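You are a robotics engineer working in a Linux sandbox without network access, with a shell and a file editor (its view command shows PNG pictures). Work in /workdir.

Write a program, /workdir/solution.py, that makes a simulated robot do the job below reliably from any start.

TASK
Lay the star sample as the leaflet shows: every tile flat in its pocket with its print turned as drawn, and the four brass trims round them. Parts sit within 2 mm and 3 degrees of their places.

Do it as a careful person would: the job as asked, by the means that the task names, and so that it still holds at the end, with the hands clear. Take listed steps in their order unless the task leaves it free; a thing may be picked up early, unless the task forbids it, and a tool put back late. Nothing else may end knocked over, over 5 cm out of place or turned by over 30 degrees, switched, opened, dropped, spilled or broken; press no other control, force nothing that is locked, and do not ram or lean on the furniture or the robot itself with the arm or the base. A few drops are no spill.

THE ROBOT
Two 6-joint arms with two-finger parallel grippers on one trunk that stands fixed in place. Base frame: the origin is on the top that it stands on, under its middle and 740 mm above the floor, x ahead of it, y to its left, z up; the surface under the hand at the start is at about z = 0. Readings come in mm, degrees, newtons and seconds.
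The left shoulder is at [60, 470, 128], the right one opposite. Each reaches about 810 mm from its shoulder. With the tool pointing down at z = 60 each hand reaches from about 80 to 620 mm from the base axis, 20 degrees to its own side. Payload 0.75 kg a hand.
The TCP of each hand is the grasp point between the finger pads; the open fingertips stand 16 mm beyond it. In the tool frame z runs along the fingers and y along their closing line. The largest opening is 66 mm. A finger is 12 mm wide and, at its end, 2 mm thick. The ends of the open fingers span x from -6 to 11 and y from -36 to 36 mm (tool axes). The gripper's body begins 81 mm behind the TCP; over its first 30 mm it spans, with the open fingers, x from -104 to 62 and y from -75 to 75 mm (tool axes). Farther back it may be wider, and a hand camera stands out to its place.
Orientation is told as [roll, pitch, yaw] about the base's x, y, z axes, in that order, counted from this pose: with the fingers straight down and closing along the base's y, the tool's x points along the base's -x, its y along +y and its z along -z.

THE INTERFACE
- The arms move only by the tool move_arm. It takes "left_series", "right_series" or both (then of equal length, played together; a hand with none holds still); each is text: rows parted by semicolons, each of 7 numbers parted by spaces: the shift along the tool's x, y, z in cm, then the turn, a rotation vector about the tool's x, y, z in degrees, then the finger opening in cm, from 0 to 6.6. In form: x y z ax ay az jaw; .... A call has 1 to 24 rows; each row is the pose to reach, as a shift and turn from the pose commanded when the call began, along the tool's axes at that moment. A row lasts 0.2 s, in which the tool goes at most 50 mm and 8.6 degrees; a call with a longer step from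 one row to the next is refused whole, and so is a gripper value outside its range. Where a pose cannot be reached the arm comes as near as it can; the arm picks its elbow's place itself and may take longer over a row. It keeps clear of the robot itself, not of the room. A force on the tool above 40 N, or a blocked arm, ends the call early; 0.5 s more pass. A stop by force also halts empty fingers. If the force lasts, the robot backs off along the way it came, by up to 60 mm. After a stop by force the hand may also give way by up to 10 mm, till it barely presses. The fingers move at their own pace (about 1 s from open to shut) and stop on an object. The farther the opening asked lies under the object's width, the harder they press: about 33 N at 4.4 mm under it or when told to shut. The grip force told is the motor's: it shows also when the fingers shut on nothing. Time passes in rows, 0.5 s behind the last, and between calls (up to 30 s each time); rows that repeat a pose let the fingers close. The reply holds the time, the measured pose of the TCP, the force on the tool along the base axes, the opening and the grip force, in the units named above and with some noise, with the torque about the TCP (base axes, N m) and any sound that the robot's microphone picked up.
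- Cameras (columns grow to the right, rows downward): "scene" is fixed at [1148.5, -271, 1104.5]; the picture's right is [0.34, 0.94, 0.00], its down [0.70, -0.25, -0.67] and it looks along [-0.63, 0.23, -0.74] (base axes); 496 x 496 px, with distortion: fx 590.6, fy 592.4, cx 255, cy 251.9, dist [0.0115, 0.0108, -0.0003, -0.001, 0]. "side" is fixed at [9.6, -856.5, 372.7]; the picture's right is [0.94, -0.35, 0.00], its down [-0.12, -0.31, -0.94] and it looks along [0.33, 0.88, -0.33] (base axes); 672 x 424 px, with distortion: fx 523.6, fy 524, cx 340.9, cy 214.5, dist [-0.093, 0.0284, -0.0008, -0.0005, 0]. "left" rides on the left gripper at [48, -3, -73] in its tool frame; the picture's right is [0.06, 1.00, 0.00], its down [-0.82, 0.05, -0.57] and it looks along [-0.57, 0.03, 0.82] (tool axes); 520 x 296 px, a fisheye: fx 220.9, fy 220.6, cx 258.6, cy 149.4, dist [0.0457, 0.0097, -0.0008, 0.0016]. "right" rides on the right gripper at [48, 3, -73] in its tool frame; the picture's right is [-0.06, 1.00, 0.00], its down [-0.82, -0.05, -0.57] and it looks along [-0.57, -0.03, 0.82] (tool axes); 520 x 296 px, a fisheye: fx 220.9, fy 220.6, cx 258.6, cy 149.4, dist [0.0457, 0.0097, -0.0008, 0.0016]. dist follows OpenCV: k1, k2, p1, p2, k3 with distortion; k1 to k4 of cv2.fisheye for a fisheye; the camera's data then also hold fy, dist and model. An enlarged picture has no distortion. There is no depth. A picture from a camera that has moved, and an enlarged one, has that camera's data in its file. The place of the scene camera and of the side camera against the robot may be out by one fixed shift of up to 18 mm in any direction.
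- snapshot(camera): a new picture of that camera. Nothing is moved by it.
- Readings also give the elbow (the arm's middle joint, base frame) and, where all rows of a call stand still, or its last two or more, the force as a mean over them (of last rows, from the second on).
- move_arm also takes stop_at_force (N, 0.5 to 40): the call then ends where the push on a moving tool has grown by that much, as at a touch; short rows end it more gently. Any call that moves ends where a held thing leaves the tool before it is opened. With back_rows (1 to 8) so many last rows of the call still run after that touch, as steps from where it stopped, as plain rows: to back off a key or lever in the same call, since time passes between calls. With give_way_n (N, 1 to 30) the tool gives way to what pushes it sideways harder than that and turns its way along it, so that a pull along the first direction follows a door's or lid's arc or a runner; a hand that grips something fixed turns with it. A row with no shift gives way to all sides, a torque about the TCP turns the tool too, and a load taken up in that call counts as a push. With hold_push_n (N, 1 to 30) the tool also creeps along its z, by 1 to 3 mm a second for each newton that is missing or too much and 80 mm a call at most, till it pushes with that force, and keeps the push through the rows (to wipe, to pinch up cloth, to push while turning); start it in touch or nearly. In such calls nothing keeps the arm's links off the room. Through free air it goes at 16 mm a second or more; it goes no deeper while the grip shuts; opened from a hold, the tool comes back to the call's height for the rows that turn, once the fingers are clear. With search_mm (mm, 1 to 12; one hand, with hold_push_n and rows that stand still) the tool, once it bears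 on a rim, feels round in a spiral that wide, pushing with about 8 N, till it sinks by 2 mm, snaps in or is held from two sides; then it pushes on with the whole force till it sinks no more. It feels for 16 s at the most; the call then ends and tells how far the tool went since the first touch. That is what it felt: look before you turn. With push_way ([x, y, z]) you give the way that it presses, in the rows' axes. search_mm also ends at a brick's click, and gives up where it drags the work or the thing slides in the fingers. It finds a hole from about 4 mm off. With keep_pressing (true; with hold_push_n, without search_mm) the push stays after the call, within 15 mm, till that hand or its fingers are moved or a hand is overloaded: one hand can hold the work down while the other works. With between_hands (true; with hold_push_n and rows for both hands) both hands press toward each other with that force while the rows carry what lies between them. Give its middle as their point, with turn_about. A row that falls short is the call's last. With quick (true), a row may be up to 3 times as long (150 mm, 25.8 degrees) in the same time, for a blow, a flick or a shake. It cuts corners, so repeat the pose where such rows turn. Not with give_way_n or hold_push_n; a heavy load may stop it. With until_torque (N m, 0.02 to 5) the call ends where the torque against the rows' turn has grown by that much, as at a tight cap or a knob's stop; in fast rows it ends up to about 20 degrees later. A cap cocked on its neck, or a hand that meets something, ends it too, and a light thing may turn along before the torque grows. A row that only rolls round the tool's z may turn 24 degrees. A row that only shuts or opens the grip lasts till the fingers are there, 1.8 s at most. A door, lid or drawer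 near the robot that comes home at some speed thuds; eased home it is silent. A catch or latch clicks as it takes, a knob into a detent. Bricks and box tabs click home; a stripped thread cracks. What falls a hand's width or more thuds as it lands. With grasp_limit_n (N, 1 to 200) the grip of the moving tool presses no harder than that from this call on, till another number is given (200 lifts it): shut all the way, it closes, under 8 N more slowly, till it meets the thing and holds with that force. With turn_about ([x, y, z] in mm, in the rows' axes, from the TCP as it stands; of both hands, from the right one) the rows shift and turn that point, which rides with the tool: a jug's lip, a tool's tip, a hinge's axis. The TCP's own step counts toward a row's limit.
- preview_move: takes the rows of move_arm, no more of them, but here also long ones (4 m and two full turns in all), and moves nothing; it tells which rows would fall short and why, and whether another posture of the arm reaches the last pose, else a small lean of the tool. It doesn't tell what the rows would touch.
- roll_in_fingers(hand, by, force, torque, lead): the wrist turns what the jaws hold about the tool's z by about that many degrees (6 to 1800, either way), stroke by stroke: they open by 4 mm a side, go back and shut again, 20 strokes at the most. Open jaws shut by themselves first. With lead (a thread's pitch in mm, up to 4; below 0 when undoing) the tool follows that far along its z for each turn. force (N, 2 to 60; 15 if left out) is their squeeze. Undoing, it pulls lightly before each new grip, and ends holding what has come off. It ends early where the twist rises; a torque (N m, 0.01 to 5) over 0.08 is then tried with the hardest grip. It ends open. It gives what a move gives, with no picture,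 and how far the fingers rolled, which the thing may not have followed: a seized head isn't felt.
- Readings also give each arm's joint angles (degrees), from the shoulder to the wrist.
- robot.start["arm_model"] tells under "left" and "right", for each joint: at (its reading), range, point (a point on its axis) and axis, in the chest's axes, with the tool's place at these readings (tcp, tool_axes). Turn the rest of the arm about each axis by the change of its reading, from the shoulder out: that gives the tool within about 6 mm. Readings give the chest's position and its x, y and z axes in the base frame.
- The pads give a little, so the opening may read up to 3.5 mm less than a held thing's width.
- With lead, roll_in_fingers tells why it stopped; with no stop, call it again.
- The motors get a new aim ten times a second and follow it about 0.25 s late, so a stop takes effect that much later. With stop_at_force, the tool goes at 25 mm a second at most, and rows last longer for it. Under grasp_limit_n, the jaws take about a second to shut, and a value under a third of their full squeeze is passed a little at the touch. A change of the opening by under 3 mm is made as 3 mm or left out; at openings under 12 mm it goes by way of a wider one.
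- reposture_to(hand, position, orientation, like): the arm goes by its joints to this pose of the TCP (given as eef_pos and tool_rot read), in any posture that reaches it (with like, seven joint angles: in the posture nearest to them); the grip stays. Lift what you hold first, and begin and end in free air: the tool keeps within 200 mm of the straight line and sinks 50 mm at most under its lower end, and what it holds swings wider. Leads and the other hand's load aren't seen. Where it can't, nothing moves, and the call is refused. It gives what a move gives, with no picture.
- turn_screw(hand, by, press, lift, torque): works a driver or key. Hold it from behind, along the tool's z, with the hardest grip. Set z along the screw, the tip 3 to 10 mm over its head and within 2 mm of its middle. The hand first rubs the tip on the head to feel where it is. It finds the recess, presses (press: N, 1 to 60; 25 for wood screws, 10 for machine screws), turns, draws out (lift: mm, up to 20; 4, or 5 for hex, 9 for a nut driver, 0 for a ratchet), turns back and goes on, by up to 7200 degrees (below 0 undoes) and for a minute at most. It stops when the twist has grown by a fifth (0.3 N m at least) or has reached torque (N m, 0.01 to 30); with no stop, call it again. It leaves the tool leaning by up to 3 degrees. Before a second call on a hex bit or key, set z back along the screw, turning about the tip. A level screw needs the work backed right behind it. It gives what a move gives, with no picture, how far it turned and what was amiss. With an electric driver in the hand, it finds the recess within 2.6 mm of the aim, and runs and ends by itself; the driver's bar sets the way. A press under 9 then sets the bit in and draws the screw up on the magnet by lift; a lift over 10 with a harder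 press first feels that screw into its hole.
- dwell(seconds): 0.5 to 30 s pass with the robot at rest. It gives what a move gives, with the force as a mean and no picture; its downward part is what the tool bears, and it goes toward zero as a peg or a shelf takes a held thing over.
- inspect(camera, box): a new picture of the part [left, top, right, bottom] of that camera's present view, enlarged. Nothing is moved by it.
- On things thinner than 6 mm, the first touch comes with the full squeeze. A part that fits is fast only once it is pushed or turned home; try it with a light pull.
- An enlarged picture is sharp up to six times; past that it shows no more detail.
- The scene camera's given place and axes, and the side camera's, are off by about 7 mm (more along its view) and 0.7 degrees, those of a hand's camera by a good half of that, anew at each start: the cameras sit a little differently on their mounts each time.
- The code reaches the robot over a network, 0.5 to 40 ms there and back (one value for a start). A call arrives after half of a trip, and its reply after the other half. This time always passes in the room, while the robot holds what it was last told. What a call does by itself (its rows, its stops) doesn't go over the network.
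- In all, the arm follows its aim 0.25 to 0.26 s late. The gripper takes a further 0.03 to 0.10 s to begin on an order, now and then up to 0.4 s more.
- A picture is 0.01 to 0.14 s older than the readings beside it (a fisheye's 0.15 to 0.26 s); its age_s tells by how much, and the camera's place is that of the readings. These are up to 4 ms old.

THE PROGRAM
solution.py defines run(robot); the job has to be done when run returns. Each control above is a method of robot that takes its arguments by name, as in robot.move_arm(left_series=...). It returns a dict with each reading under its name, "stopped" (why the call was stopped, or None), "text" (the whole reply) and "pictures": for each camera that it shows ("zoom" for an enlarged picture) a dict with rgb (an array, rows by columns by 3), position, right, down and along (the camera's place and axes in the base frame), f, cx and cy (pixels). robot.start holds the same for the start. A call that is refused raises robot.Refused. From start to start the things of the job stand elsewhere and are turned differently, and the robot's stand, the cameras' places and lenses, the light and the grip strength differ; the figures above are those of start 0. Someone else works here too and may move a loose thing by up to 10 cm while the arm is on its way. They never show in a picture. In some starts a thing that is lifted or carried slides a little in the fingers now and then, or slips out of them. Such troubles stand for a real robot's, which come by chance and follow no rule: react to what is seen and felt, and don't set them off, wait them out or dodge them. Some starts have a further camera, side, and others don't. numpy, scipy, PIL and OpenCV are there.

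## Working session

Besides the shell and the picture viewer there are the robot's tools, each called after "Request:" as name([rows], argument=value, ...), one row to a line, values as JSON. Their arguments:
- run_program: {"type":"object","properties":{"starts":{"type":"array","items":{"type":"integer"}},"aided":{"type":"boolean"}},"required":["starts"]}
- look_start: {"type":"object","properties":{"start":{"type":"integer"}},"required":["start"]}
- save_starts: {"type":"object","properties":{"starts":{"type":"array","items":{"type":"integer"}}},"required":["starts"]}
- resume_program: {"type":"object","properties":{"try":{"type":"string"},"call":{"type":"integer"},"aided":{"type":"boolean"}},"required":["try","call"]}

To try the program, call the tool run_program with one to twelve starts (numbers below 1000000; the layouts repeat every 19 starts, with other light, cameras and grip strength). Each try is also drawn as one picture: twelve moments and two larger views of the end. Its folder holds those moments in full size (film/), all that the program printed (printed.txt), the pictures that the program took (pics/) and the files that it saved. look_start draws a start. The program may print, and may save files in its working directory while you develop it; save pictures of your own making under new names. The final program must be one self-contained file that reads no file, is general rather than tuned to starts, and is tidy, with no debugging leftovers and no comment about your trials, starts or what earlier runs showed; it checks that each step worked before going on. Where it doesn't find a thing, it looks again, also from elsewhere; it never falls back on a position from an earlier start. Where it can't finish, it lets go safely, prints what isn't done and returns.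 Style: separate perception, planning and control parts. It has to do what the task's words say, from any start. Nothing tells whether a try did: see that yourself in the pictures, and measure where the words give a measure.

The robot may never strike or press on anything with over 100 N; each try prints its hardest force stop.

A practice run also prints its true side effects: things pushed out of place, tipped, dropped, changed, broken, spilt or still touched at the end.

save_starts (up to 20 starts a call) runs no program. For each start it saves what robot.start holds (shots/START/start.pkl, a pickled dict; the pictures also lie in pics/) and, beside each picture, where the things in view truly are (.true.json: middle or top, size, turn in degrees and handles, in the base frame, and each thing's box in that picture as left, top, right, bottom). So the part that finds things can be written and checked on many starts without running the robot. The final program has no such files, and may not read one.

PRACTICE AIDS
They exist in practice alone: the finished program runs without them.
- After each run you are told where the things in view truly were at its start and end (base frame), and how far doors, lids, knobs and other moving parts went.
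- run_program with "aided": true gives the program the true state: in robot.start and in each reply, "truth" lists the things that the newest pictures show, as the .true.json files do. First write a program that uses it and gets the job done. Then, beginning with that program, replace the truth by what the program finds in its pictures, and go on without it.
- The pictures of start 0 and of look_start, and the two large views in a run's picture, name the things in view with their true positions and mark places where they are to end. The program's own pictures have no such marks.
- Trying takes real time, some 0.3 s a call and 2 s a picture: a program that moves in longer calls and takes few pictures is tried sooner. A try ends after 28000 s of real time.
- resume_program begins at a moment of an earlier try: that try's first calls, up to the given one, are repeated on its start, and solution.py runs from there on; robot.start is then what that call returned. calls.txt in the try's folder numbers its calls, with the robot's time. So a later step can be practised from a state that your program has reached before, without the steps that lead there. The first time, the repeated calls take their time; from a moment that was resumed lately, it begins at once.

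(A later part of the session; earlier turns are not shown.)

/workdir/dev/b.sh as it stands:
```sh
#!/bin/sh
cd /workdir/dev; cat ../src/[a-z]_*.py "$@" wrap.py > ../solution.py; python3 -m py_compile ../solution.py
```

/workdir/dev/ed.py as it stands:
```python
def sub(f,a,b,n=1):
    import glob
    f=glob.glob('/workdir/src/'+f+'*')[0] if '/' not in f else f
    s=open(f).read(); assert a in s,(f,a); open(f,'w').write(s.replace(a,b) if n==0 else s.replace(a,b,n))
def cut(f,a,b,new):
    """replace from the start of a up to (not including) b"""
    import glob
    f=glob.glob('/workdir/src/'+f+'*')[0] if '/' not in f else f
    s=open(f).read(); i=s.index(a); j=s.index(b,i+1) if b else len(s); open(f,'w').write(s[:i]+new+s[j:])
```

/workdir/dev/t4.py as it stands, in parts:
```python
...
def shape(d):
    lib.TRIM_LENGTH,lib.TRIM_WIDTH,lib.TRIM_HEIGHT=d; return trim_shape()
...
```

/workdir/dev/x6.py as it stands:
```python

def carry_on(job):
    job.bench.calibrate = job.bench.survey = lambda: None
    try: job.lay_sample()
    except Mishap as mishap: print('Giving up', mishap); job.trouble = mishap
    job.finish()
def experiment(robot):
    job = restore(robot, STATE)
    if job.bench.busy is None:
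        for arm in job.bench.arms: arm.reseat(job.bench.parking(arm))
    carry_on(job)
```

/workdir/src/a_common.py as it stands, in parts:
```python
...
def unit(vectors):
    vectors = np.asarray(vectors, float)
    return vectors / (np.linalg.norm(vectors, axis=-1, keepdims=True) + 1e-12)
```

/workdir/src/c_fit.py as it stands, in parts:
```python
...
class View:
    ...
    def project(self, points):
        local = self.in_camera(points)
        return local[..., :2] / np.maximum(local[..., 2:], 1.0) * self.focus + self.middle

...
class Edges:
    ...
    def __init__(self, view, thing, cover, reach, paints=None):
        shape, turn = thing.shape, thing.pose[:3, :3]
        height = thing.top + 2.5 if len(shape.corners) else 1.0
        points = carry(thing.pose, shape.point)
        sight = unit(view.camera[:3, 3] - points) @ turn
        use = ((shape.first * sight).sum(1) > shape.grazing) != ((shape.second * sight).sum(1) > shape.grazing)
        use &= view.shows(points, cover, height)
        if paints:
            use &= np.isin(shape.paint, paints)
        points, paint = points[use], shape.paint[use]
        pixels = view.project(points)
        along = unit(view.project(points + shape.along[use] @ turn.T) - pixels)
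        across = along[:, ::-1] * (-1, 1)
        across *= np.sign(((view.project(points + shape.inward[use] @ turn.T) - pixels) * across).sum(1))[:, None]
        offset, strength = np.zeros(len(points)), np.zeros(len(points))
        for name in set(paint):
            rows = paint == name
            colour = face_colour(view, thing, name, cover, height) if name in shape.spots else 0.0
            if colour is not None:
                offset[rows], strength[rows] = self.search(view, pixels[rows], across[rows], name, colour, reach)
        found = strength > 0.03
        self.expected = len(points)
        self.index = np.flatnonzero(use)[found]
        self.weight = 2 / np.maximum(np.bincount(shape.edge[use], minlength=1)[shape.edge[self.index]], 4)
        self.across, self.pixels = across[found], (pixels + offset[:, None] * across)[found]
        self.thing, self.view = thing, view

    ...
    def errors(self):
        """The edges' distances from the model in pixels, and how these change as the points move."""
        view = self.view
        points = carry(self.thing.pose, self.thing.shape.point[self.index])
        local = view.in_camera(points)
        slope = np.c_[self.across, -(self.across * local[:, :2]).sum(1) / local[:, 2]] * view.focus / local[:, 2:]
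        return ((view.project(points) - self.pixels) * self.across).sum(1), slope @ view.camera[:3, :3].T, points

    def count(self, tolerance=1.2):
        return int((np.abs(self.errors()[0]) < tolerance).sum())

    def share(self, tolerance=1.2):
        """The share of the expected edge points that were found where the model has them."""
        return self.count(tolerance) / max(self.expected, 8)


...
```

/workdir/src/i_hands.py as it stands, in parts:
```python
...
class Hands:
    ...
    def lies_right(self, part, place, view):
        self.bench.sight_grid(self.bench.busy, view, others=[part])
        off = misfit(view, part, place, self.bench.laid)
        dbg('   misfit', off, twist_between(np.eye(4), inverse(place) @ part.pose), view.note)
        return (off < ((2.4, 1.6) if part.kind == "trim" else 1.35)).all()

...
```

```bash
cd /workdir/dev; cut -c1-230 ../runs/021_start13/dbg.txt
```

```text
[10 p2 t724]    study [ 297.   -332.56] 6340/0.95/2 6331/0.95/2 5948/0.82/0 5816/0.84/0 5624/0.57/0 5570/0.68/1 (array([ 299.32, -331.49,   19.17]), np.float64(-172.5), array([-0.,  0.,  1.]))
[12 p3 t727]    study [ 318.   -284.56] 6816/0.77/2 6707/0.87/2 6421/0.63/0 6380/0.71/0 6234/0.72/1 6172/0.68/0 (array([ 319.26, -283.58,   20.07]), np.float64(2.1), array([-0., -0.,  1.]))
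[15 p4 t736]    study [339.   448.44] 6794/1.00/2 6794/0.92/2 6480/0.79/1 6431/0.70/0 6386/0.86/0 6135/0.68/0 (array([337.66, 447.07,  21.94]), np.float64(0.1), array([-0.,  0.,  1.]))
[17 p5 t739]    study [456.   406.44] 6335/0.95/2 6088/0.76/1 5945/0.75/0 5819/0.63/0 5751/0.71/1 5695/0.68/0 (array([452.42, 407.24,  22.16]), np.float64(-7.5), array([-0.01, -0.  ,  1.  ]))
[17 p5 t739] left the trim of step 6 at (114, -0) mm from the grid's middle from [337.65 447.07  12.94] yaw 0 lean 0 gap 5.0 shift 0 slot yaw -97
[19 p6 t745]    end part 1.00 seen [ 0.42 -0.67 -1.15 -0.    0.38 -0.06] -> [ 0.29 -0.62 -0.23] z 11.9 tilt 0.4
[21 p7 t747]    above part 0.98 seen [ 0.29  0.39  0.08 -0.   -0.59 -0.14] -> [0.16 0.29 0.44] z 13.1 tilt 0.0
[23 p8 t749]       miss [ -1.92  -0.27 -15.    -0.04   0.07  -0.07] part 0.98 seen [ 0.15  0.44  0.06 -0.   -0.33  0.02] -> [0.08 0.32 0.18] z 13.1 tilt 0.1
[25 p9 t751]       miss [-1.31 -0.06 -1.26 -0.01  0.21 -0.07] part 0.98 seen [ 0.14  0.11 -0.01  0.   -0.2   0.01] -> [0.06 0.07 0.1 ] z 13.0 tilt 0.2
[27 p10 t752]       miss [ 1.26 -0.33  0.52 -0.02 -0.71 -0.12] part 0.97 seen [ 0.14  0.06 -0.12 -0.   -0.1   0.11] -> [ 0.04  0.04 -0.01] z 13.0 tilt 0.2
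[28 p10 t753]    gripped 11.0 [ 2.25 -0.   25.94] [0.79 0.5  0.85 0.4  0.5  0.6 ] [-0.3  0.   0.5]
[30 p11 t756]    lifted held 0.97 seen [-0.25  0.17  0.5   0.01 -0.2  -0.  ] -> [-0.01  0.12  0.04 -0.01]
[32 p12 t760]    over held 0.61 seen [-0.02 -0.05  0.22  0.01 -0.03 -0.21] -> [-0.01 -0.04  0.01 -0.  ] grid 0.83 [-0.54 -0.12  0.29 -0.02]
[34 p13 t763] held 0.5584415584415584
[34 p13 t763] MISHAP the part cannot be made out in the fingers
[39 p13 t773]       miss [ 0.18  0.94 -6.79 -0.05 -0.01  0.06] 
[40 p13 t775]       miss [-0.43 -0.05  1.07 -0.4  -0.71 -0.07] 
[46 p15 t784]    study [339.67 448.36] 6766/0.95/2 6766/0.88/2 6766/0.79/2 6528/0.77/0 6334/0.70/0 6298/0.65/0 (array([337.97, 447.85,  22.02]), np.float64(0.1), array([-0.,  0.,  1.]))
[46 p15 t784] FOUND ('trim', array([337.97, 447.85,  22.02]), 0, 0)
[46 p15 t784] left the trim of step 6 at (114, -0) mm from the grid's middle from [337.96 447.85  13.02] yaw 0 lean 0 gap 7.0 shift -25 slot yaw -97
[48 p16 t790]    end part 1.00 seen [ 0.28 -0.61 -1.14 -0.    0.38  0.08] -> [ 0.25 -0.59 -0.24] z 12.3 tilt 0.2
[50 p17 t792]    above part 0.98 seen [ 0.27  0.32  0.13  0.   -0.72 -0.06] -> [0.18 0.22 0.54] z 12.9 tilt 0.2
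[52 p18 t794]       miss [ -1.41  -0.4  -15.39  -0.06   0.11  -0.01] part 0.98 seen [ 0.11  0.35 -0.01 -0.   -0.19  0.07] -> [0.05 0.24 0.07] z 12.8 tilt 0.3
[54 p19 t796]       miss [ 0.34 -0.06 -0.31 -0.05 -0.03 -0.04] part 0.98 seen [ 0.12  0.67  0.05 -0.   -0.14 -0.02] -> [0.03 0.49 0.09] z 12.8 tilt 0.3
[55 p19 t797]    gripped 11.0 [-22.56  -0.    26.89] [0.78 0.5  0.89 0.4  0.51 0.6 ] [-0.5  1.3  0.5]
[57 p20 t799]    lifted held 0.97 seen [-0.17  0.22  0.5   0.02 -0.27  0.01] -> [-0.02  0.16  0.06 -0.04]
[59 p21 t804] held 0.5168539325842697
[59 p21 t804] MISHAP the part cannot be made out in the fingers
[64 p21 t814]       miss [-0.36 -0.24 -7.18 -0.05  0.09 -0.14] 
[65 p21 t816]       miss [-0.08  0.47 -0.2   0.13 -0.79  0.25] 
[71 p23 t825]    study [339.47 449.12] 6762/0.85/2 6762/0.75/2 6557/0.74/1 6539/0.70/0 6434/0.66/0 6253/0.71/0 (array([337.8 , 448.25,  21.99]), np.float64(-0.1), array([-0.,  0.,  1.]))
[71 p23 t825] FOUND ('trim', array([337.8 , 448.25,  21.99]), 0, 0)
[71 p23 t825] left the trim of step 6 at (114, -0) mm from the grid's middle from [337.79 448.25  12.99] yaw 0 lean 10 gap 7.0 shift -25 slot yaw -97
[73 p24 t830]    end part 1.00 seen [ 0.63 -0.95 -0.53  0.    0.21  0.04] -> [ 0.54 -0.89 -0.27] z 11.7 tilt 0.5
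[75 p25 t832]    above part 0.98 seen [ 0.33  0.65  0.11 -0.   -0.74 -0.08] -> [0.14 0.48 0.52] z 13.2 tilt 0.0
[77 p26 t834]       miss [ -1.79  -0.26 -15.45  -0.07   0.11  -0.13] part 0.98 seen [ 0.09  0.31 -0.2  -0.   -0.29  0.09] -> [0.06 0.22 0.01] z 13.1 tilt 0.1
[79 p27 t836]       miss [-0.47  0.21 -1.25  0.05  0.1  -0.21] part 0.98 seen [ 0.05 -0.08 -0.31  0.   -0.16  0.11] -> [ 0.03 -0.08 -0.09] z 12.9 tilt 0.1
[81 p28 t838]       miss [ 0.09  0.01  0.55  0.05 -0.36  0.27] part 0.98 seen [ 0.12  0.32 -0.08 -0.   -0.25 -0.03] -> [0.07 0.23 0.08] z 12.9 tilt 0.2
[82 p28 t839]    gripped 11.0 [-23.85   0.    22.24] [0.79 0.5  0.84 0.4  0.55 0.6 ] [-1.8 -0.3  0.5]
[84 p29 t841]    lifted held 0.98 seen [-0.27  0.25  0.3   0.03 -0.22 -0.09] -> [-0.01  0.18  0.01 -0.05]
[86 p30 t846]    over held 0.68 seen [ 0.05  0.22 -0.32  0.04  0.   -0.05] -> [ 0.02  0.17 -0.04  0.02] grid 0.79 [-0.59 -0.18 -0.08  0.12]
[88 p31 t848]       miss [  1.71   0.11 -15.03  -0.09  -0.16  -0.05] held 0.68 seen [ 0.11  0.19 -0.58  0.04  0.11 -0.06] -> [ 0.02  0.16 -0.06  0.03] grid 0.89 [-0.    0.02  0.28 -0.11]
[90 p32 t850]       miss [ 0.16  0.12 -1.65  0.45 -0.17 -0.03] held 0.67 seen [ 0.12  0.18 -0.59  0.03  0.12 -0.05] -> [ 0.02  0.14 -0.06  0.03] grid 0.73 [-0.62  0.87  0.65  0.05]
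[92 p33 t851]       miss [-0.06  0.06 -0.65  0.52 -0.23 -0.07] held 0.64 seen [ 0.12  0.17 -0.6   0.03  0.11 -0.05] -> [ 0.02  0.14 -0.06  0.03] grid 0.72 [ 0.25 -0.16 -0.22  0.02]
[93 p34 t851]       miss [-0.47 -3.78 -3.08  0.5  -0.17 -0.06] held 0.68 seen [ 0.11  0.18 -0.56  0.03  0.1  -0.05] -> [ 0.02  0.15 -0.06  0.03] grid 0.71 [ 0.38 -0.46 -0.07 -0.01]
[95 p35 t853]       miss [-0.74  0.74  2.32 -0.03 -0.22  0.26] held 0.63 seen [ 0.13  0.15 -0.66  0.03  0.07 -0.04] -> [ 0.02  0.12 -0.06  0.03] grid 0.68 [ 0.13 -0.24 -0.44  0.01]
[97 p36 t854]       miss [ 0.77  0.19  1.33 -0.04 -0.39 -0.  ] held 0.66 seen [ 0.13  0.15 -0.63  0.03  0.09 -0.05] -> [ 0.02  0.13 -0.06  0.03] grid 0.65 [ 0.24  0.24  0.28 -0.02]
[99 p37 t856]       miss [-0.    0.31  1.67 -0.09 -0.4  -0.08] held 0.69 seen [ 0.1   0.16 -0.47  0.03  0.07 -0.06] -> [ 0.02  0.13 -0.05  0.02] grid 0.69 [-0.21 -0.23 -0.52  0.06]
[103 p38 t863]    misfit [0.34 0.38] [-0.12 -0.33  0.1   0.    0.19 -0.02] grid 0.98 [ 0.51  0.37 -0.66  0.19]
[103 p38 t863] left the trim of step 6 at (0, 114) mm from the grid's middle from [452.37 407.25  13.16] yaw 0 lean 0 gap 7.0 shift -25 slot yaw -7
[106 p39 t872]    end part 1.00 seen [ 0.83 -0.68 -1.52  0.03  0.2   0.04] -> [ 0.42 -0.6  -0.29] z 11.4 tilt 0.7
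[108 p40 t874]    above part 0.97 seen [ 0.49 -0.03  0.36 -0.17 -1.27 -0.04] -> [ 0.37 -0.05  0.98] z 13.7 tilt 0.1
[110 p41 t876]       miss [ -0.79   0.45 -14.91  -0.06  -0.11   0.14] part 0.98 seen [ 0.07  0.15 -0.24 -0.02 -0.15 -0.03] -> [ 0.03  0.11 -0.03] z 13.6 tilt 0.1
[112 p42 t878]       miss [-0.97  0.37 -2.38 -0.12  0.09  0.1 ] part 0.97 seen [ 0.08  0.22 -0.31 -0.01 -0.1   0.1 ] -> [ 0.04  0.15 -0.11] z 13.5 tilt 0.1
[114 p43 t879]       miss [ 0.91  0.02 -1.52 -0.12 -0.42 -0.01] part 0.97 seen [-0.02 -0.35 -0.34 -0.01 -0.08 -0.07] -> [-0.03 -0.24 -0.08] z 13.4 tilt 0.1
[116 p44 t880]       miss [-0.55  0.6  -1.41  0.09 -0.14  0.09] part 0.96 seen [ 0.08  0.04 -0.16 -0.02 -0.15  0.  ] -> [0.04 0.03 0.01] z 13.4 tilt 0.1
[118 p45 t881]       miss [ 0.34 -0.44 -0.65 -0.33 -0.46 -0.12] part 0.97 seen [ 0.08  0.23 -0.25 -0.01 -0.09 -0.02] -> [ 0.03  0.18 -0.05] z 13.3 tilt 0.1
[119 p45 t882]    gripped 11.0 [-22.62  -0.    27.04] [0.84 0.5  0.77 0.4  0.47 0.6 ] [-0.5  0.4  0.3]
[121 p46 t885]    lifted held 0.97 seen [-0.3   0.18  0.48  0.01 -0.25  0.22] -> [-0.03  0.14  0.03 -0.05]
[123 p47 t890]    over held 0.98 seen [-0.15  0.24  0.19  0.03 -0.13  0.27] -> [-0.02  0.19 -0.01 -0.03] grid 0.83 [-1.83  0.39  0.11  0.35]
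[125 p48 t892]       miss [ -0.53  -1.45 -14.34  -0.    -0.02   0.02] held 0.98 seen [-0.07  0.23  0.12  0.03 -0.08  0.28] -> [-0.01  0.19 -0.01 -0.02] grid 0.75 [-0.71  1.13 -0.21 -0.09]
[127 p49 t894]       miss [-0.42  0.71  0.14  0.5  -0.1  -0.05] held 0.98 seen [-0.03  0.25  0.03  0.04 -0.07  0.24] -> [-0.01  0.21 -0.03 -0.02] grid 0.76 [ 0.12 -0.43 -0.21 -0.05]
[128 p50 t894]       miss [-0.49 -2.66 -2.28  0.53 -0.11 -0.  ] held 0.98 seen [-0.02  0.25  0.03  0.04 -0.07  0.24] -> [-0.01  0.21 -0.03 -0.02] grid 0.75 [ 0.05 -0.03 -0.07 -0.05]
[130 p51 t895]       miss [-0.36  0.22 -0.05  0.84  0.11 -0.12] held 0.97 seen [-0.03  0.26  0.07  0.04 -0.08  0.21] -> [-0.01  0.21 -0.02 -0.02] grid 0.73 [ 0.11  0.19 -0.01 -0.02]
[134 p52 t903]    misfit [0.65 0.38] [ 0.25  0.19 -0.31 -0.   -0.27  0.09] grid 0.97 [ 0.56  1.28 -0.41  0.12]
[134 p52 t903] right the trim of step 6 at (-0, -114) mm from the grid's middle from [ 319.26 -283.58   11.07] yaw 0 lean 0 gap 7.0 shift 0 slot yaw 173
[137 p53 t911]    end part 1.00 seen [ 1.87 -2.23  0.3   0.01 -0.14 -0.26] -> [ 1.13 -2.01 -0.27] z 8.5 tilt 1.1
[139 p54 t914]    above part 0.99 seen [ 0.34  1.82  0.51  0.04 -1.2  -0.12] -> [0.35 1.35 0.95] z 11.3 tilt 0.2
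[141 p55 t916]       miss [ -0.12  -0.75 -15.29   0.18  -0.02  -0.21] part 0.88 seen [-0.06 -1.03 -0.06 -0.01  0.18 -0.36] -> [-0.09 -0.77  0.03] z 11.1 tilt 0.3
[143 p56 t918]       miss [ 0.41  0.11 -0.98  0.18  0.18 -0.19] part 0.83 seen [ 0.   -0.07 -0.11  0.   -0.07 -0.25] -> [-0.01 -0.05  0.02] z 11.2 tilt 0.3
[144 p56 t919]    gripped 11.0 [ 1.81  0.   27.5 ] [0.78 0.5  0.91 0.4  0.5  0.6 ] [-1.4 -0.1  0.9]
[146 p57 t921]    lifted held 0.78 seen [-0.18 -0.04  0.38 -0.   -0.17  0.28] -> [-0.02 -0.03  0.03 -0.04]
[149 p58 t928]    over held 0.95 seen [-0.22 -0.09  0.23 -0.01 -0.08  0.03] -> [-0.01 -0.05  0.01 -0.01] grid 0.99 [ 1.07 -1.54 -0.76  0.05]
[151 p59 t930]       miss [  0.29   0.54 -15.45   0.04  -0.03   0.08] held 0.96 seen [ 0.02 -0.24  0.02 -0.03 -0.    0.01] -> [ 0.01 -0.19 -0.02  0.01] grid 0.85 [0.6  0.64 0.76 0.08]
[153 p60 t932]       miss [-0.25 -0.83 -0.77 -0.02 -0.13  0.19] held 0.97 seen [ 0.08 -0.26  0.01 -0.04 -0.    0.03] -> [ 0.02 -0.21 -0.03  0.01] grid 0.82 [ 0.12  0.51  0.16 -0.07]
[154 p61 t932]       miss [-0.3  -4.66 -3.17  0.02 -0.11  0.2 ] held 0.97 seen [ 0.08 -0.27  0.01 -0.04 -0.    0.04] -> [ 0.02 -0.22 -0.03  0.01] grid 0.83 [-0.1  -0.42 -0.09 -0.01]
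[156 p62 t934]       miss [-0.63 -0.7   0.34  0.84  0.06 -0.21] held 0.97 seen [ 0.08 -0.28  0.1  -0.05 -0.05  0.06] -> [ 0.02 -0.22 -0.02  0.01] grid 0.79 [-0.28  0.31 -0.04 -0.01]
[158 p63 t936]       miss [-0.11  0.26  0.22  1.06 -0.07 -0.01] held 0.97 seen [ 0.09 -0.3  -0.07 -0.05  0.03  0.06] -> [ 0.03 -0.25 -0.05  0.02] grid 0.78 [ 0.02 -0.21 -0.21  0.  ]
[162 p64 t943]    misfit [0.17 1.34] [-0.14 -0.96 -0.06  0.   -0.03  0.18] grid 0.90 [-0.03 -1.33 -0.27  0.1 ]
[162 p64 t943] right the trim of step 6 at (-114, 0) mm from the grid's middle from [ 299.34 -331.48   10.17] yaw 0 lean 0 gap 7.0 shift 0 slot yaw 83
[165 p65 t952]    end part 1.00 seen [-1.18 -1.58  1.66 -0.02  0.13  0.15] -> [-0.7  -1.35  0.29] z 8.4 tilt 1.0
[167 p66 t954]    above part 0.98 seen [-0.61 -0.02  0.71 -0.18  1.35  0.05] -> [-0.47 -0.02  1.23] z 11.6 tilt 0.1
[169 p67 t956]       miss [  0.5   -0.22 -14.79  -0.07  -0.17   0.24] part 0.98 seen [ 0.03 -0.65  0.12 -0.07  0.53  0.14] -> [-0.06 -0.52  0.27] z 11.7 tilt 0.1
[171 p68 t958]       miss [ 0.54  0.31 -0.77  0.07 -0.1   0.15] part 0.98 seen [ 0.04  0.43  0.01  0.   -0.03 -0.  ] -> [-0.03  0.33  0.  ] z 11.7 tilt 0.1
[172 p68 t959]    gripped 11.0 [ 2.13  0.   27.34] [0.79 0.5  0.9  0.4  0.5  0.6 ] [0.8 0.6 0.3]
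[174 p69 t962]    lifted held 0.97 seen [ 0.01 -0.14  0.43 -0.01 -0.15 -0.09] -> [-0.   -0.09  0.06  0.02]
[177 p70 t970]    over held 0.97 seen [ 0.08  0.17  0.05  0.01 -0.05  0.15] -> [-0.01  0.14  0.03 -0.02] grid 0.97 [ 0.98 -0.77  0.83  0.03]
[179 p71 t971]       miss [ -1.04  -0.18 -15.5    0.13   0.14  -0.11] held 0.96 seen [-0.    0.29  0.13  0.03 -0.09  0.17] -> [-0.03  0.24  0.07 -0.04] grid 0.82 [-0.16 -0.1   0.17  0.  ]
[181 p72 t973]       miss [ 0.43 -0.45 -0.82  0.35  0.28 -0.09] held 0.97 seen [ 0.    0.3   0.11  0.04 -0.13  0.14] -> [-0.03  0.26  0.05 -0.05] grid 0.80 [-0.24 -0.14  0.2   0.04]
[182 p73 t973]       miss [ 0.36 -3.84 -3.09  0.43  0.27 -0.09] held 0.97 seen [-0.    0.3   0.1   0.05 -0.13  0.15] -> [-0.03  0.26  0.05 -0.06] grid 0.80 [ 0.02  0.05 -0.23 -0.  ]
[184 p74 t975]       miss [ 1.05 -0.69 -0.71  0.04 -0.    0.29] held 0.96 seen [-0.01  0.3   0.3   0.05 -0.09  0.16] -> [-0.02  0.27  0.11 -0.01] grid 0.79 [-0.05  0.19 -0.36 -0.09]
[186 p75 t976]       miss [-0.85 -0.03 -0.45  0.26  0.56  0.07] held 0.96 seen [-0.04  0.31  0.24  0.05 -0.06  0.16] -> [-0.02  0.28  0.1  -0.01] grid 0.76 [ 0.31 -0.07  0.49  0.07]
[188 p76 t977]       miss [-0.09 -0.05  1.61  0.29  0.46  0.07] held 0.96 seen [-0.    0.3   0.19  0.05 -0.05  0.19] -> [-0.02  0.27  0.09 -0.  ] grid 0.73 [-0.31 -0.22 -0.39  0.01]
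[194 p77 t991]    misfit [0.68 0.67] [-0.02  0.37 -1.21 -0.    0.01 -0.15] grid 0.90 [0.2  0.9  0.1  0.11]
[196 p78 t996]    overview 0.97 0.98 0.99 1.00 1.00 0.99 1.00 1.00 0.99 0.99 1.00 1.00 0.93 0.93 0.80 0.73 1.00 1.00 0.00 1.00
[198 p79 t1000]    overview 1.00
```

View /workdir/runs/021_start13/film.png

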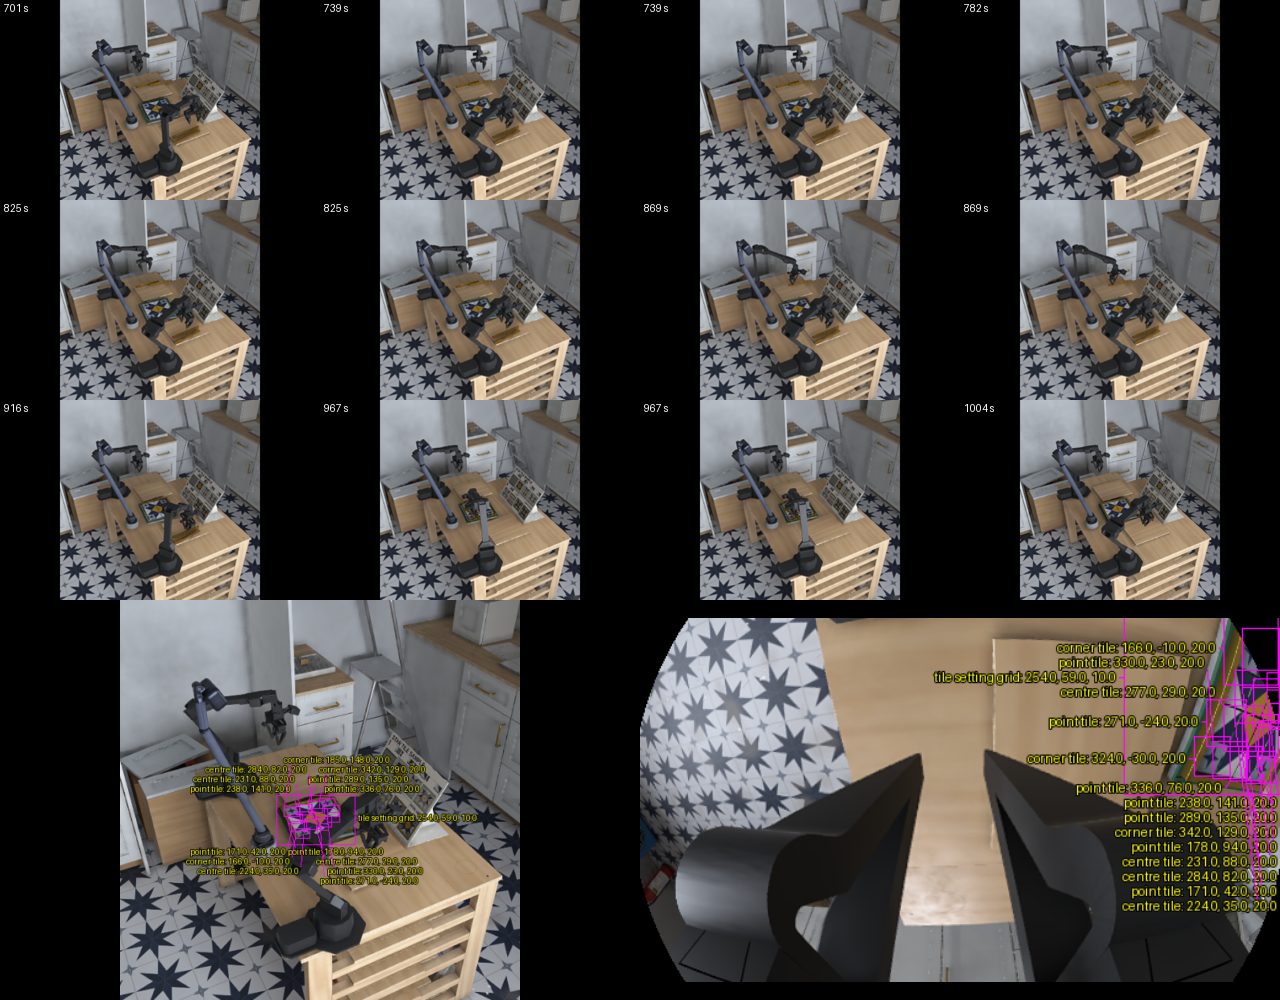

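```bash
cd /workdir/dev; python3 show.py '021*' r13 21 r37 64 r78 r79
```

```text
(no output)
```

View /workdir/view/a.png

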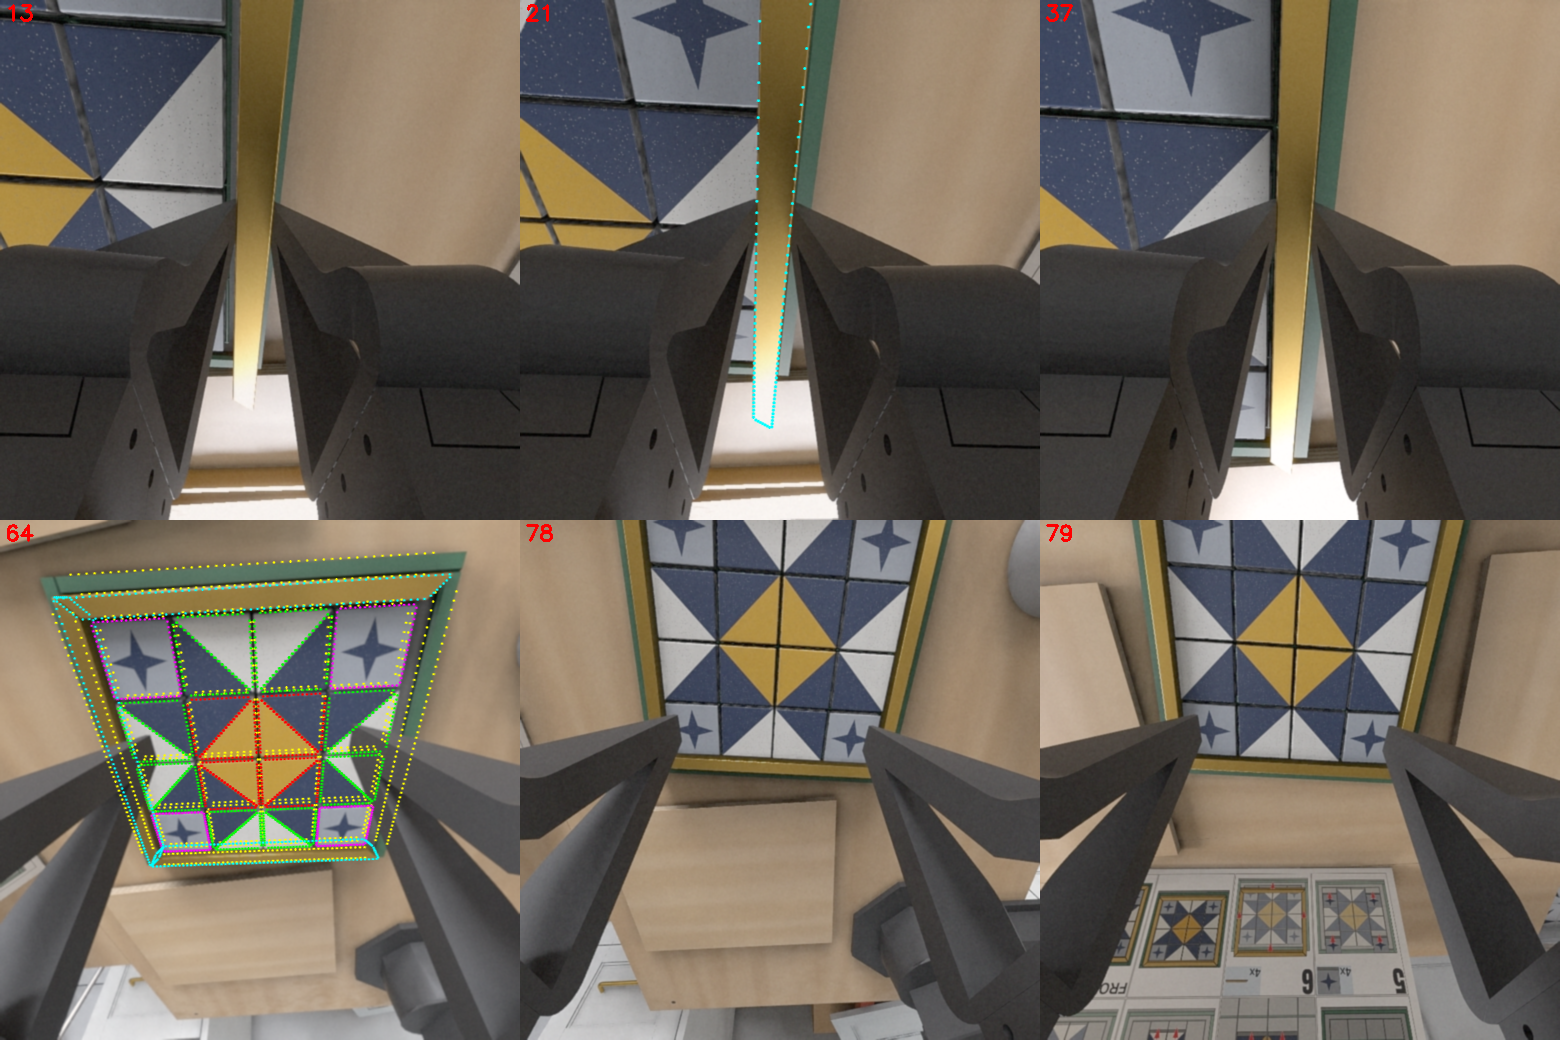

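```bash
cd /workdir/dev; cat > e11.py <<'E'
from ed import *
sub('c_','''        along = unit(view.project(points + shape.along[use] @ turn.T) - pixels)
        across = along[:, ::-1] * (-1, 1)
''','''        along = view.project(points + shape.along[use] @ turn.T) - pixels
        across, extent = unit(along)[:, ::-1] * (-1, 1), np.linalg.norm(along, axis=1)
''')
sub('c_','''        self.expected = len(points)
''','''        self.expected, self.extent = len(points), extent[found] * len(points) / max(extent.sum(), 1e-9)
''')
sub('c_','''        return int((np.abs(self.errors()[0]) < tolerance).sum())
''','''        """How many edge points were found where the model has them; those that show small count less."""
        return self.extent[np.abs(self.errors()[0]) < tolerance].sum()
''')
sub('c_','''        """The share of the expected edge points that were found where the model has them."""
''','')
sub('i_','(2.4, 1.6) if','(2.2, 2.0) if')
E
python3 e11.py; ./b.sh st1.py x6.py
```

```text
(no output)
```

Request:
resume_program(try="019_start1", call=573)

```text
start 1: the program ran to its end; ended at 1131 s after 277 calls; force stops 0; side effects: none; picture: runs/022_start1/film.png
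truly, at the start (base frame, mm): tile setting grid middle [317.0, 12.0, 10.0], turned -84.0 degrees; point tile middle [235.0, 223.0, 18.0], turned -180.0 degrees; point tile middle [307.0, 223.0, 18.0], turned 1.0 degrees; point tile middle [379.0, 223.0, 18.0], turned 177.0 degrees; corner tile middle [451.0, 224.0, 18.0], turned 2.0 degrees; point tile middle [234.0, 301.0, 18.0], turned -90.0 degrees; centre tile middle [306.0, 301.0, 18.0], turned 93.0 degrees; centre tile middle [378.0, 301.0, 18.0], turned -176.0 degrees; centre tile middle [450.0, 302.0, 18.0], turned 88.0 degrees; point tile middle [232.0, -192.0, 18.0], turned 0.0 degrees; point tile middle [304.0, -192.0, 18.0], turned 89.0 degrees; corner tile middle [376.0, -192.0, 18.0], turned 178.0 degrees; corner tile middle [448.0, -192.0, 18.0], turned 92.0 degrees; centre tile middle [232.0, -270.0, 18.0], turned 177.0 degrees; point tile middle [304.0, -270.0, 18.0], turned 180.0 degrees; corner tile middle [376.0, -270.0, 18.0], turned 87.0 degrees
truly, at the end (base frame, mm): tile setting grid middle [317.0, 12.0, 10.0], turned -84.0 degrees; point tile middle [282.0, 89.0, 20.0], turned 6.0 degrees; point tile middle [393.0, 47.0, 20.0], turned -84.0 degrees; point tile middle [335.0, 94.0, 20.0], turned 96.0 degrees; corner tile middle [387.0, 99.0, 20.0], turned 6.0 degrees; point tile middle [234.0, 30.0, 20.0], turned -174.0 degrees; centre tile middle [340.0, 42.0, 20.0], turned 6.0 degrees; centre tile middle [287.0, 36.0, 20.0], turned 96.0 degrees; centre tile middle [346.0, -12.0, 20.0], turned -84.0 degrees; point tile middle [240.0, -23.0, 20.0], turned 96.0 degrees; point tile middle [399.0, -6.0, 20.0], turned 6.0 degrees; corner tile middle [246.0, -75.0, 20.0], turned -174.0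 degrees; corner tile middle [404.0, -59.0, 20.0], turned -84.0 degrees; centre tile middle [294.0, -17.0, 20.0], turned -174.0 degrees; point tile middle [299.0, -70.0, 20.0], turned -84.0 degrees; corner tile middle [229.0, 83.0, 20.0], turned 6.0 degrees
[18] STAND UP right [ 380.05 -418.63    5.08] 180 18 7.0 to [149.76  18.41   0.  ]
[197] MISHAP a place cannot be looked at
Mishap: a place cannot be looked at
[201] MISHAP a place cannot be looked at
Mishap: a place cannot be looked at
[205] MISHAP a place cannot be looked at
Mishap: a place cannot be looked at
[209] MISHAP a place cannot be looked at
Mishap: a place cannot be looked at
[213] MISHAP a place cannot be looked at
Mishap: a place cannot be looked at
[217] MISHAP a place cannot be looked at
Mishap: a place cannot be looked at
[221] MISHAP a place cannot be looked at
Mishap: a place cannot be looked at
[225] MISHAP a place cannot be looked at
Mishap: a place cannot be looked at
[229] MISHAP a place cannot be looked at
Mishap: a place cannot be looked at
[233] MISHAP a place cannot be looked at
Mishap: a place cannot be looked at
[237] MISHAP a place cannot be looked at
Mishap: a place cannot be looked at
[241] MISHAP a place cannot be looked at
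Mishap: a place cannot be looked at
[245] MISHAP a place cannot be looked at
Mishap: a place cannot be looked at
[249] MISHAP a place cannot be looked at
Mishap: a place cannot be looked at
[253] MISHAP a place cannot be looked at
Mishap: a place cannot be looked at
[257] MISHAP a place cannot be looked at
Mishap: a place cannot be looked at
[261] MISHAP a place cannot be looked at
Mishap: a place cannot be looked at
[265] MISHAP a place cannot be looked at
Mishap: a place cannot be looked at
[269] MISHAP a place cannot be looked at
Mishap: a place cannot be looked at
[273] MISHAP a place cannot be looked at
Mishap: a place cannot be looked at
Giving up too many tries have failed
The sample is laid.
cpu 25 s, sim 1131 s, calls 278, pictures 97
```

```bash
cd /workdir/dev; cut -c1-215 ../runs/022_start1/dbg.txt | head -48; echo ...; grep -n -E "misfit|overview|the trim of" ../runs/022_start1/dbg.txt | cut -c1-200 | head -14
```

```text
[11 p3 t753]    study [ 375.   -426.73] 8574/1.00/2 8233/0.89/2 7994/0.59/2 7307/0.55/1 6541/0.27/1 6424/0.22/0 (array([ 379.38, -427.6 ,    5.08]), np.float64(-4.3), array([0., 1., 0.]))
[13 p4 t757]    study [ 342.   -327.73] 6360/0.99/2 6360/0.98/2 5961/0.85/0 5853/0.88/0 5816/0.75/1 5770/0.67/0 (array([ 341.52, -327.22,   18.86]), np.float64(-179.6), array([0., 0., 1.]))
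[16 p5 t767]    study [336.   369.27] 6803/0.80/2 6797/0.79/2 6651/0.73/1 6504/0.66/0 6182/0.67/0 6114/0.63/0 (array([336.61, 370.22,  21.48]), np.float64(0.5), array([-0.,  0.,  1.]))
[18 p6 t770]    study [375.   423.27] 6162/0.88/2 6149/0.91/2 5802/0.84/0 5729/0.69/1 5674/0.79/0 5672/0.60/0 (array([374.87, 423.87,  20.16]), np.float64(172.4), array([ 0., -0.,  1.]))
[18 p6 t770] STAND UP right [ 380.05 -418.63    5.08] 180 18 7.0 to [149.76  18.41   0.  ]
[22 p7 t786]    end part 1.00 seen [-0.6  -0.72 -0.21  0.02  0.3   0.23] -> [-0.67 -0.58 -0.2 ] z -2.2 tilt 0.6
[24 p8 t788]    above part 1.00 seen [-0.23  0.37 -0.22  0.05  0.62  0.  ] -> [0.01 0.25 0.32] z -1.0 tilt 0.1
[26 p9 t790]       miss [ -1.38  -0.14 -13.89   0.16  -0.02  -0.15] part 1.00 seen [ 0.21  1.14 -0.26  0.01  0.22  0.14] -> [ 0.07  0.85 -0.05] z -0.9 tilt 0.0
[28 p10 t792]       miss [-0.27 -0.08 -1.26 -0.24  0.87  0.03] part 1.00 seen [ 0.11 -0.36 -0.34  0.01  0.2   0.16] -> [-0.   -0.27 -0.05] z -1.0 tilt 0.0
[30 p11 t794]       miss [-0.1   0.07 -1.32 -0.24  0.84  0.05] part 1.00 seen [ 0.15 -0.04 -0.36  0.01  0.23  0.07] -> [ 0.02 -0.03 -0.07] z -1.0 tilt 0.0
[32 p12 t795]       miss [ 0.16  0.32 -0.56 -0.24  0.81 -0.09] part 1.00 seen [ 0.07 -0.1  -0.33  0.01  0.21  0.2 ] -> [ 0.01 -0.09 -0.05] z -1.1 tilt 0.0
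[33 p12 t796]    gripped 17.2 [18.57 -9.   23.95] [0.78 0.5  0.82 0.4  0.58 0.6 ] [ 0.1 -0.6  0.3]
[35 p13 t799]    lifted held 1.00 seen [-0.09 -0.19  0.53 -0.01 -0.11  0.05] -> [ 0.01 -0.15  0.12  0.07]
[38 p14 t807]    meeting held 0.98 seen [ 0.68  0.01 -0.12 -0.01  0.08  0.18] -> [ 0.06 -0.    0.02  0.11] grid 0.84 [ 0.29 -0.88  0.65 -0.37]
[40 p15 t812]    taker grid 0.88 [-0.62 -0.18 -1.21 -0.14]
[42 p16 t814]       miss [ -0.94  -0.44 -16.47  -0.29   0.37   0.06] grid 0.81 [-0.76  0.33 -0.45  0.14]
[44 p17 t816]       miss [-0.17 -0.98 -1.59  0.8   0.92  0.19] grid 0.82 [ 0.05 -0.05 -0.06  0.05]
[46 p18 t818]       miss [-0.52 -1.2  -1.08 -0.25  0.13  0.22] grid 0.79 [ 0.17  0.38 -0.26 -0.08]
[47 p18 t819]    gripped 11.2 [-16.65  -0.    25.25] [1.51 0.5  1.51 0.4  1.04 0.6 ] [-0.6  0.6  0.9]
[52 p19 t828]    passed held 0.99 seen [ 0.2  -0.    0.25 -0.02  0.16  0.47] -> [0.1  0.   0.23 0.21]
[55 p19 t836]       miss [-0.14 -0.05 -7.21  0.09  0.03  0.1 ] 
[56 p19 t838]       miss [-1.51  0.17 -1.04  0.04  1.04  0.02] 
[63 p21 t854]    study [150.59  15.47] 5889/0.95/2 5567/0.82/0 5482/0.84/1 5418/0.81/0 4824/0.68/1 4619/0.62/0 (array([150.68,  19.24,   8.21]), np.float64(89.7), array([0., 0., 1.]))
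[63 p21 t854] right the trim of step 6 at (-114, 0) mm from the grid's middle from [150.68  19.28  -0.79] yaw 0 lean 0 gap 7.0 shift 0 slot yaw 97
[66 p22 t863]    end part 1.00 seen [-1.56  3.04  4.41 -0.59  0.    0.28] -> [-1.47  2.31  0.94] z -4.2 tilt 2.1
[68 p23 t865]    above part 0.99 seen [-0.14  0.63  0.71  1.69 -0.01 -0.27] -> [0.01 0.52 1.44] z -0.4 tilt 0.9
[70 p24 t868]       miss [ -0.1    0.13 -13.41  -0.16  -0.04  -0.18] part 0.99 seen [-0.51 -0.08 -0.02  0.18 -0.    0.06] -> [-0.36  0.01  0.1 ] z -0.2 tilt 0.9
[72 p25 t870]       miss [-1.81  0.02 -3.23  0.03  1.27 -0.04] part 0.99 seen [-0.22 -0.04  0.17  0.34 -0.    0.04] -> [-0.13  0.06  0.25] z 0.2 tilt 0.8
[74 p26 t871]       miss [ 0.67 -0.42 -0.01 -0.06  0.98 -0.04] part 0.99 seen [-0.1  -0.1  -0.13  0.01  0.   -0.02] -> [-0.06 -0.02 -0.06] z 0.2 tilt 0.8
[75 p26 t872]    gripped 11.2 [ 3.1   0.   26.39] [0.82 0.5  0.96 0.4  0.53 0.6 ] [0.5 1.7 0. ]
[77 p27 t874]    lifted held 0.87 seen [-0.31  0.02  0.19  0.   -0.05 -0.02] -> [-0.03  0.01  0.01 -0.02]
[79 p28 t877]    over held 0.96 seen [ 0.1   0.07 -0.5   0.01  0.09  0.03] -> [-0.    0.05 -0.1  -0.04] grid 0.80 [ 1.29 -0.97 -0.72 -0.31]
[81 p29 t878]       miss [  0.99   1.11 -12.53  -0.09  -0.15   0.05] held 0.99 seen [ 0.07  0.09 -0.27  0.01 -0.    0.05] -> [-0.    0.07 -0.07 -0.04] grid 0.80 [ 0.09 -0.67  0.14  0.01]
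[83 p30 t880]       miss [ 1.46 -0.67  0.53 -0.53 -0.17  0.1 ] held 0.99 seen [ 0.15  0.23  0.22  0.03 -0.13  0.14] -> [ 0.    0.17  0.04 -0.  ] grid 0.65 [ 0.09 -0.52 -0.95  0.1 ]
[85 p31 t881]       miss [-0.57 -0.24 -1.23 -0.44  0.19 -0.14] held 0.99 seen [ 0.05  0.28  0.21  0.04 -0.1   0.16] -> [-0.01  0.22  0.06 -0.02] grid 0.71 [-0.07  0.05  1.09  0.07]
[86 p32 t881]       miss [-0.76 -3.61 -3.88 -0.49  0.18 -0.16] held 0.99 seen [ 0.    0.29  0.21  0.05 -0.11  0.15] -> [-0.01  0.24  0.06 -0.02] grid 0.70 [0.04 0.19 0.15 0.02]
[88 p33 t884]       miss [-0.04 -0.83  1.24  0.22 -0.78 -0.04] held 0.99 seen [0.35 0.27 0.76 0.05 0.13 0.15] -> [0.08 0.26 0.29 0.22] grid 0.69 [-0.23  0.2  -0.07  0.12]
[90 p34 t886]       miss [-0.73 -1.02  0.91 -0.46 -0.32 -0.3 ] held 0.99 seen [0.21 0.28 0.77 0.05 0.17 0.12] -> [0.07 0.27 0.3  0.23] grid 0.70 [ 0.22 -0.09  0.03  0.03]
[92 p35 t887]       miss [-0.15 -0.46  1.52 -0.69 -0.25 -0.17] held 0.99 seen [0.35 0.25 0.92 0.05 0.26 0.05] -> [0.11 0.26 0.37 0.32] grid 0.69 [-0.43 -0.78 -0.14 -0.02]
[98 p36 t901]    misfit [0.44 0.69] [ 0.12 -0.23  0.19 -0.   -0.21 -0.23] grid 0.97 [-0.35  0.63 -0.41  0.05]
[98 p36 t901] left the trim of step 6 at (114, -0) mm from the grid's middle from [336.6  370.22  12.48] yaw 180 lean 10 gap 7.0 shift 0 slot yaw 97
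[102 p37 t913]    end part 1.00 seen [-0.45 -1.03 -0.52 -0.    0.28  0.09] -> [-0.29 -0.92 -0.25] z 11.8 tilt 0.2
[104 p38 t915]    above part 0.99 seen [-0.01 -0.49 -0.08 -0.    0.26  0.18] -> [ 0.01 -0.4   0.16] z 12.4 tilt 0.0
[106 p39 t917]       miss [  0.39  -0.95 -15.15  -0.21   0.16   0.34] part 0.99 seen [ 0.11 -0.47 -0.15  0.   -0.18  0.08] -> [ 0.07 -0.36 -0.12] z 12.1 tilt 0.1
[108 p40 t919]       miss [-0.48 -0.3  -0.47 -0.2   0.12  0.05] part 0.99 seen [ 0.06 -0.06 -0.18  0.   -0.05 -0.02] -> [ 0.03 -0.04 -0.11] z 11.9 tilt 0.1
[109 p40 t920]    gripped 11.2 [ 1.42 -0.   27.77] [0.76 0.5  0.93 0.4  0.59 0.6 ] [ 0.6 -0.5 -0.5]
[111 p41 t923]    lifted held 0.98 seen [-0.2  -0.1   0.28 -0.01 -0.13  0.03] -> [-0.02 -0.09  0.04 -0.03]
[115 p42 t936]    over held 0.99 seen [ 0.25  0.03 -0.3  -0.01  0.09  0.08] -> [ 0.02  0.03 -0.05  0.01] grid 0.83 [-0.58 -1.54 -0.38  0.15]
...
24:[63 p21 t854] right the trim of step 6 at (-114, 0) mm from the grid's middle from [150.68  19.28  -0.79] yaw 0 lean 0 gap 7.0 shift 0 slot yaw 97
40:[98 p36 t901]    misfit [0.44 0.69] [ 0.12 -0.23  0.19 -0.   -0.21 -0.23] grid 0.97 [-0.35  0.63 -0.41  0.05]
41:[98 p36 t901] left the trim of step 6 at (114, -0) mm from the grid's middle from [336.6  370.22  12.48] yaw 180 lean 10 gap 7.0 shift 0 slot yaw 97
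58:[138 p52 t965]    misfit [0.11 0.2 ] [-0.04 -0.01  0.03 -0.    0.08 -0.09] grid 0.92 [ 0.21 -0.03 -0.22  0.08]
59:[138 p52 t965] left the trim of step 6 at (0, 114) mm from the grid's middle from [374.86 423.87  11.16] yaw 180 lean 0 gap 7.0 shift 0 slot yaw -173
71:[164 p63 t1003]    misfit [1.97 0.7 ] [ 0.75  0.23  0.47 -0.   -1.03 -0.24] grid 0.93 [-0.15  0.74 -0.2   0.04]
72:[164 p63 t1003] right the trim of step 6 at (-0, -114) mm from the grid's middle from [ 341.51 -327.22    9.86] yaw 180 lean 0 gap 7.0 shift 0 slot yaw 7
86:[193 p76 t1039]    misfit [0.31 1.26] [ 0.2  -0.95  0.02  0.   -0.1  -0.15] grid 0.86 [-0.14  0.11  0.34  0.05]
87:[197 p77 t1051]    overview 0.97 0.97 0.98 0.98 0.82 1.00 1.00 1.00 0.95 0.88 1.00 1.00 0.93 0.93 0.80 0.73 0.98 0.68 0.00 0.94
89:[201 p78 t1054]    overview 0.95 0.96 0.96 0.98 0.86 1.00 1.00 1.00 0.96 0.85 0.99 1.00 0.73 0.87 0.97 0.97 0.92 0.63 0.58 0.71
91:[205 p79 t1058]    overview 0.97 0.96 0.97 0.97 0.84 1.00 1.00 0.99 0.96 0.92 1.00 1.00 0.93 0.93 0.80 0.73 1.00 0.67 0.00 0.97
93:[209 p80 t1062]    overview 0.96 0.97 0.98 0.98 0.88 1.00 0.99 0.99 0.99 0.87 1.00 0.99 0.77 0.87 0.93 0.93 0.92 0.64 0.57 0.71
95:[213 p81 t1065]    overview 0.96 0.97 0.99 0.99 0.90 0.99 1.00 1.00 0.95 0.85 1.00 1.00 0.93 0.93 0.83 0.73 1.00 0.68 0.00 0.96
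97:[217 p82 t1068]    overview 0.97 0.97 0.98 0.99 0.86 1.00 1.00 1.00 0.95 0.95 1.00 1.00 0.93 0.97 0.83 0.77 0.99 0.67 0.00 0.91
```

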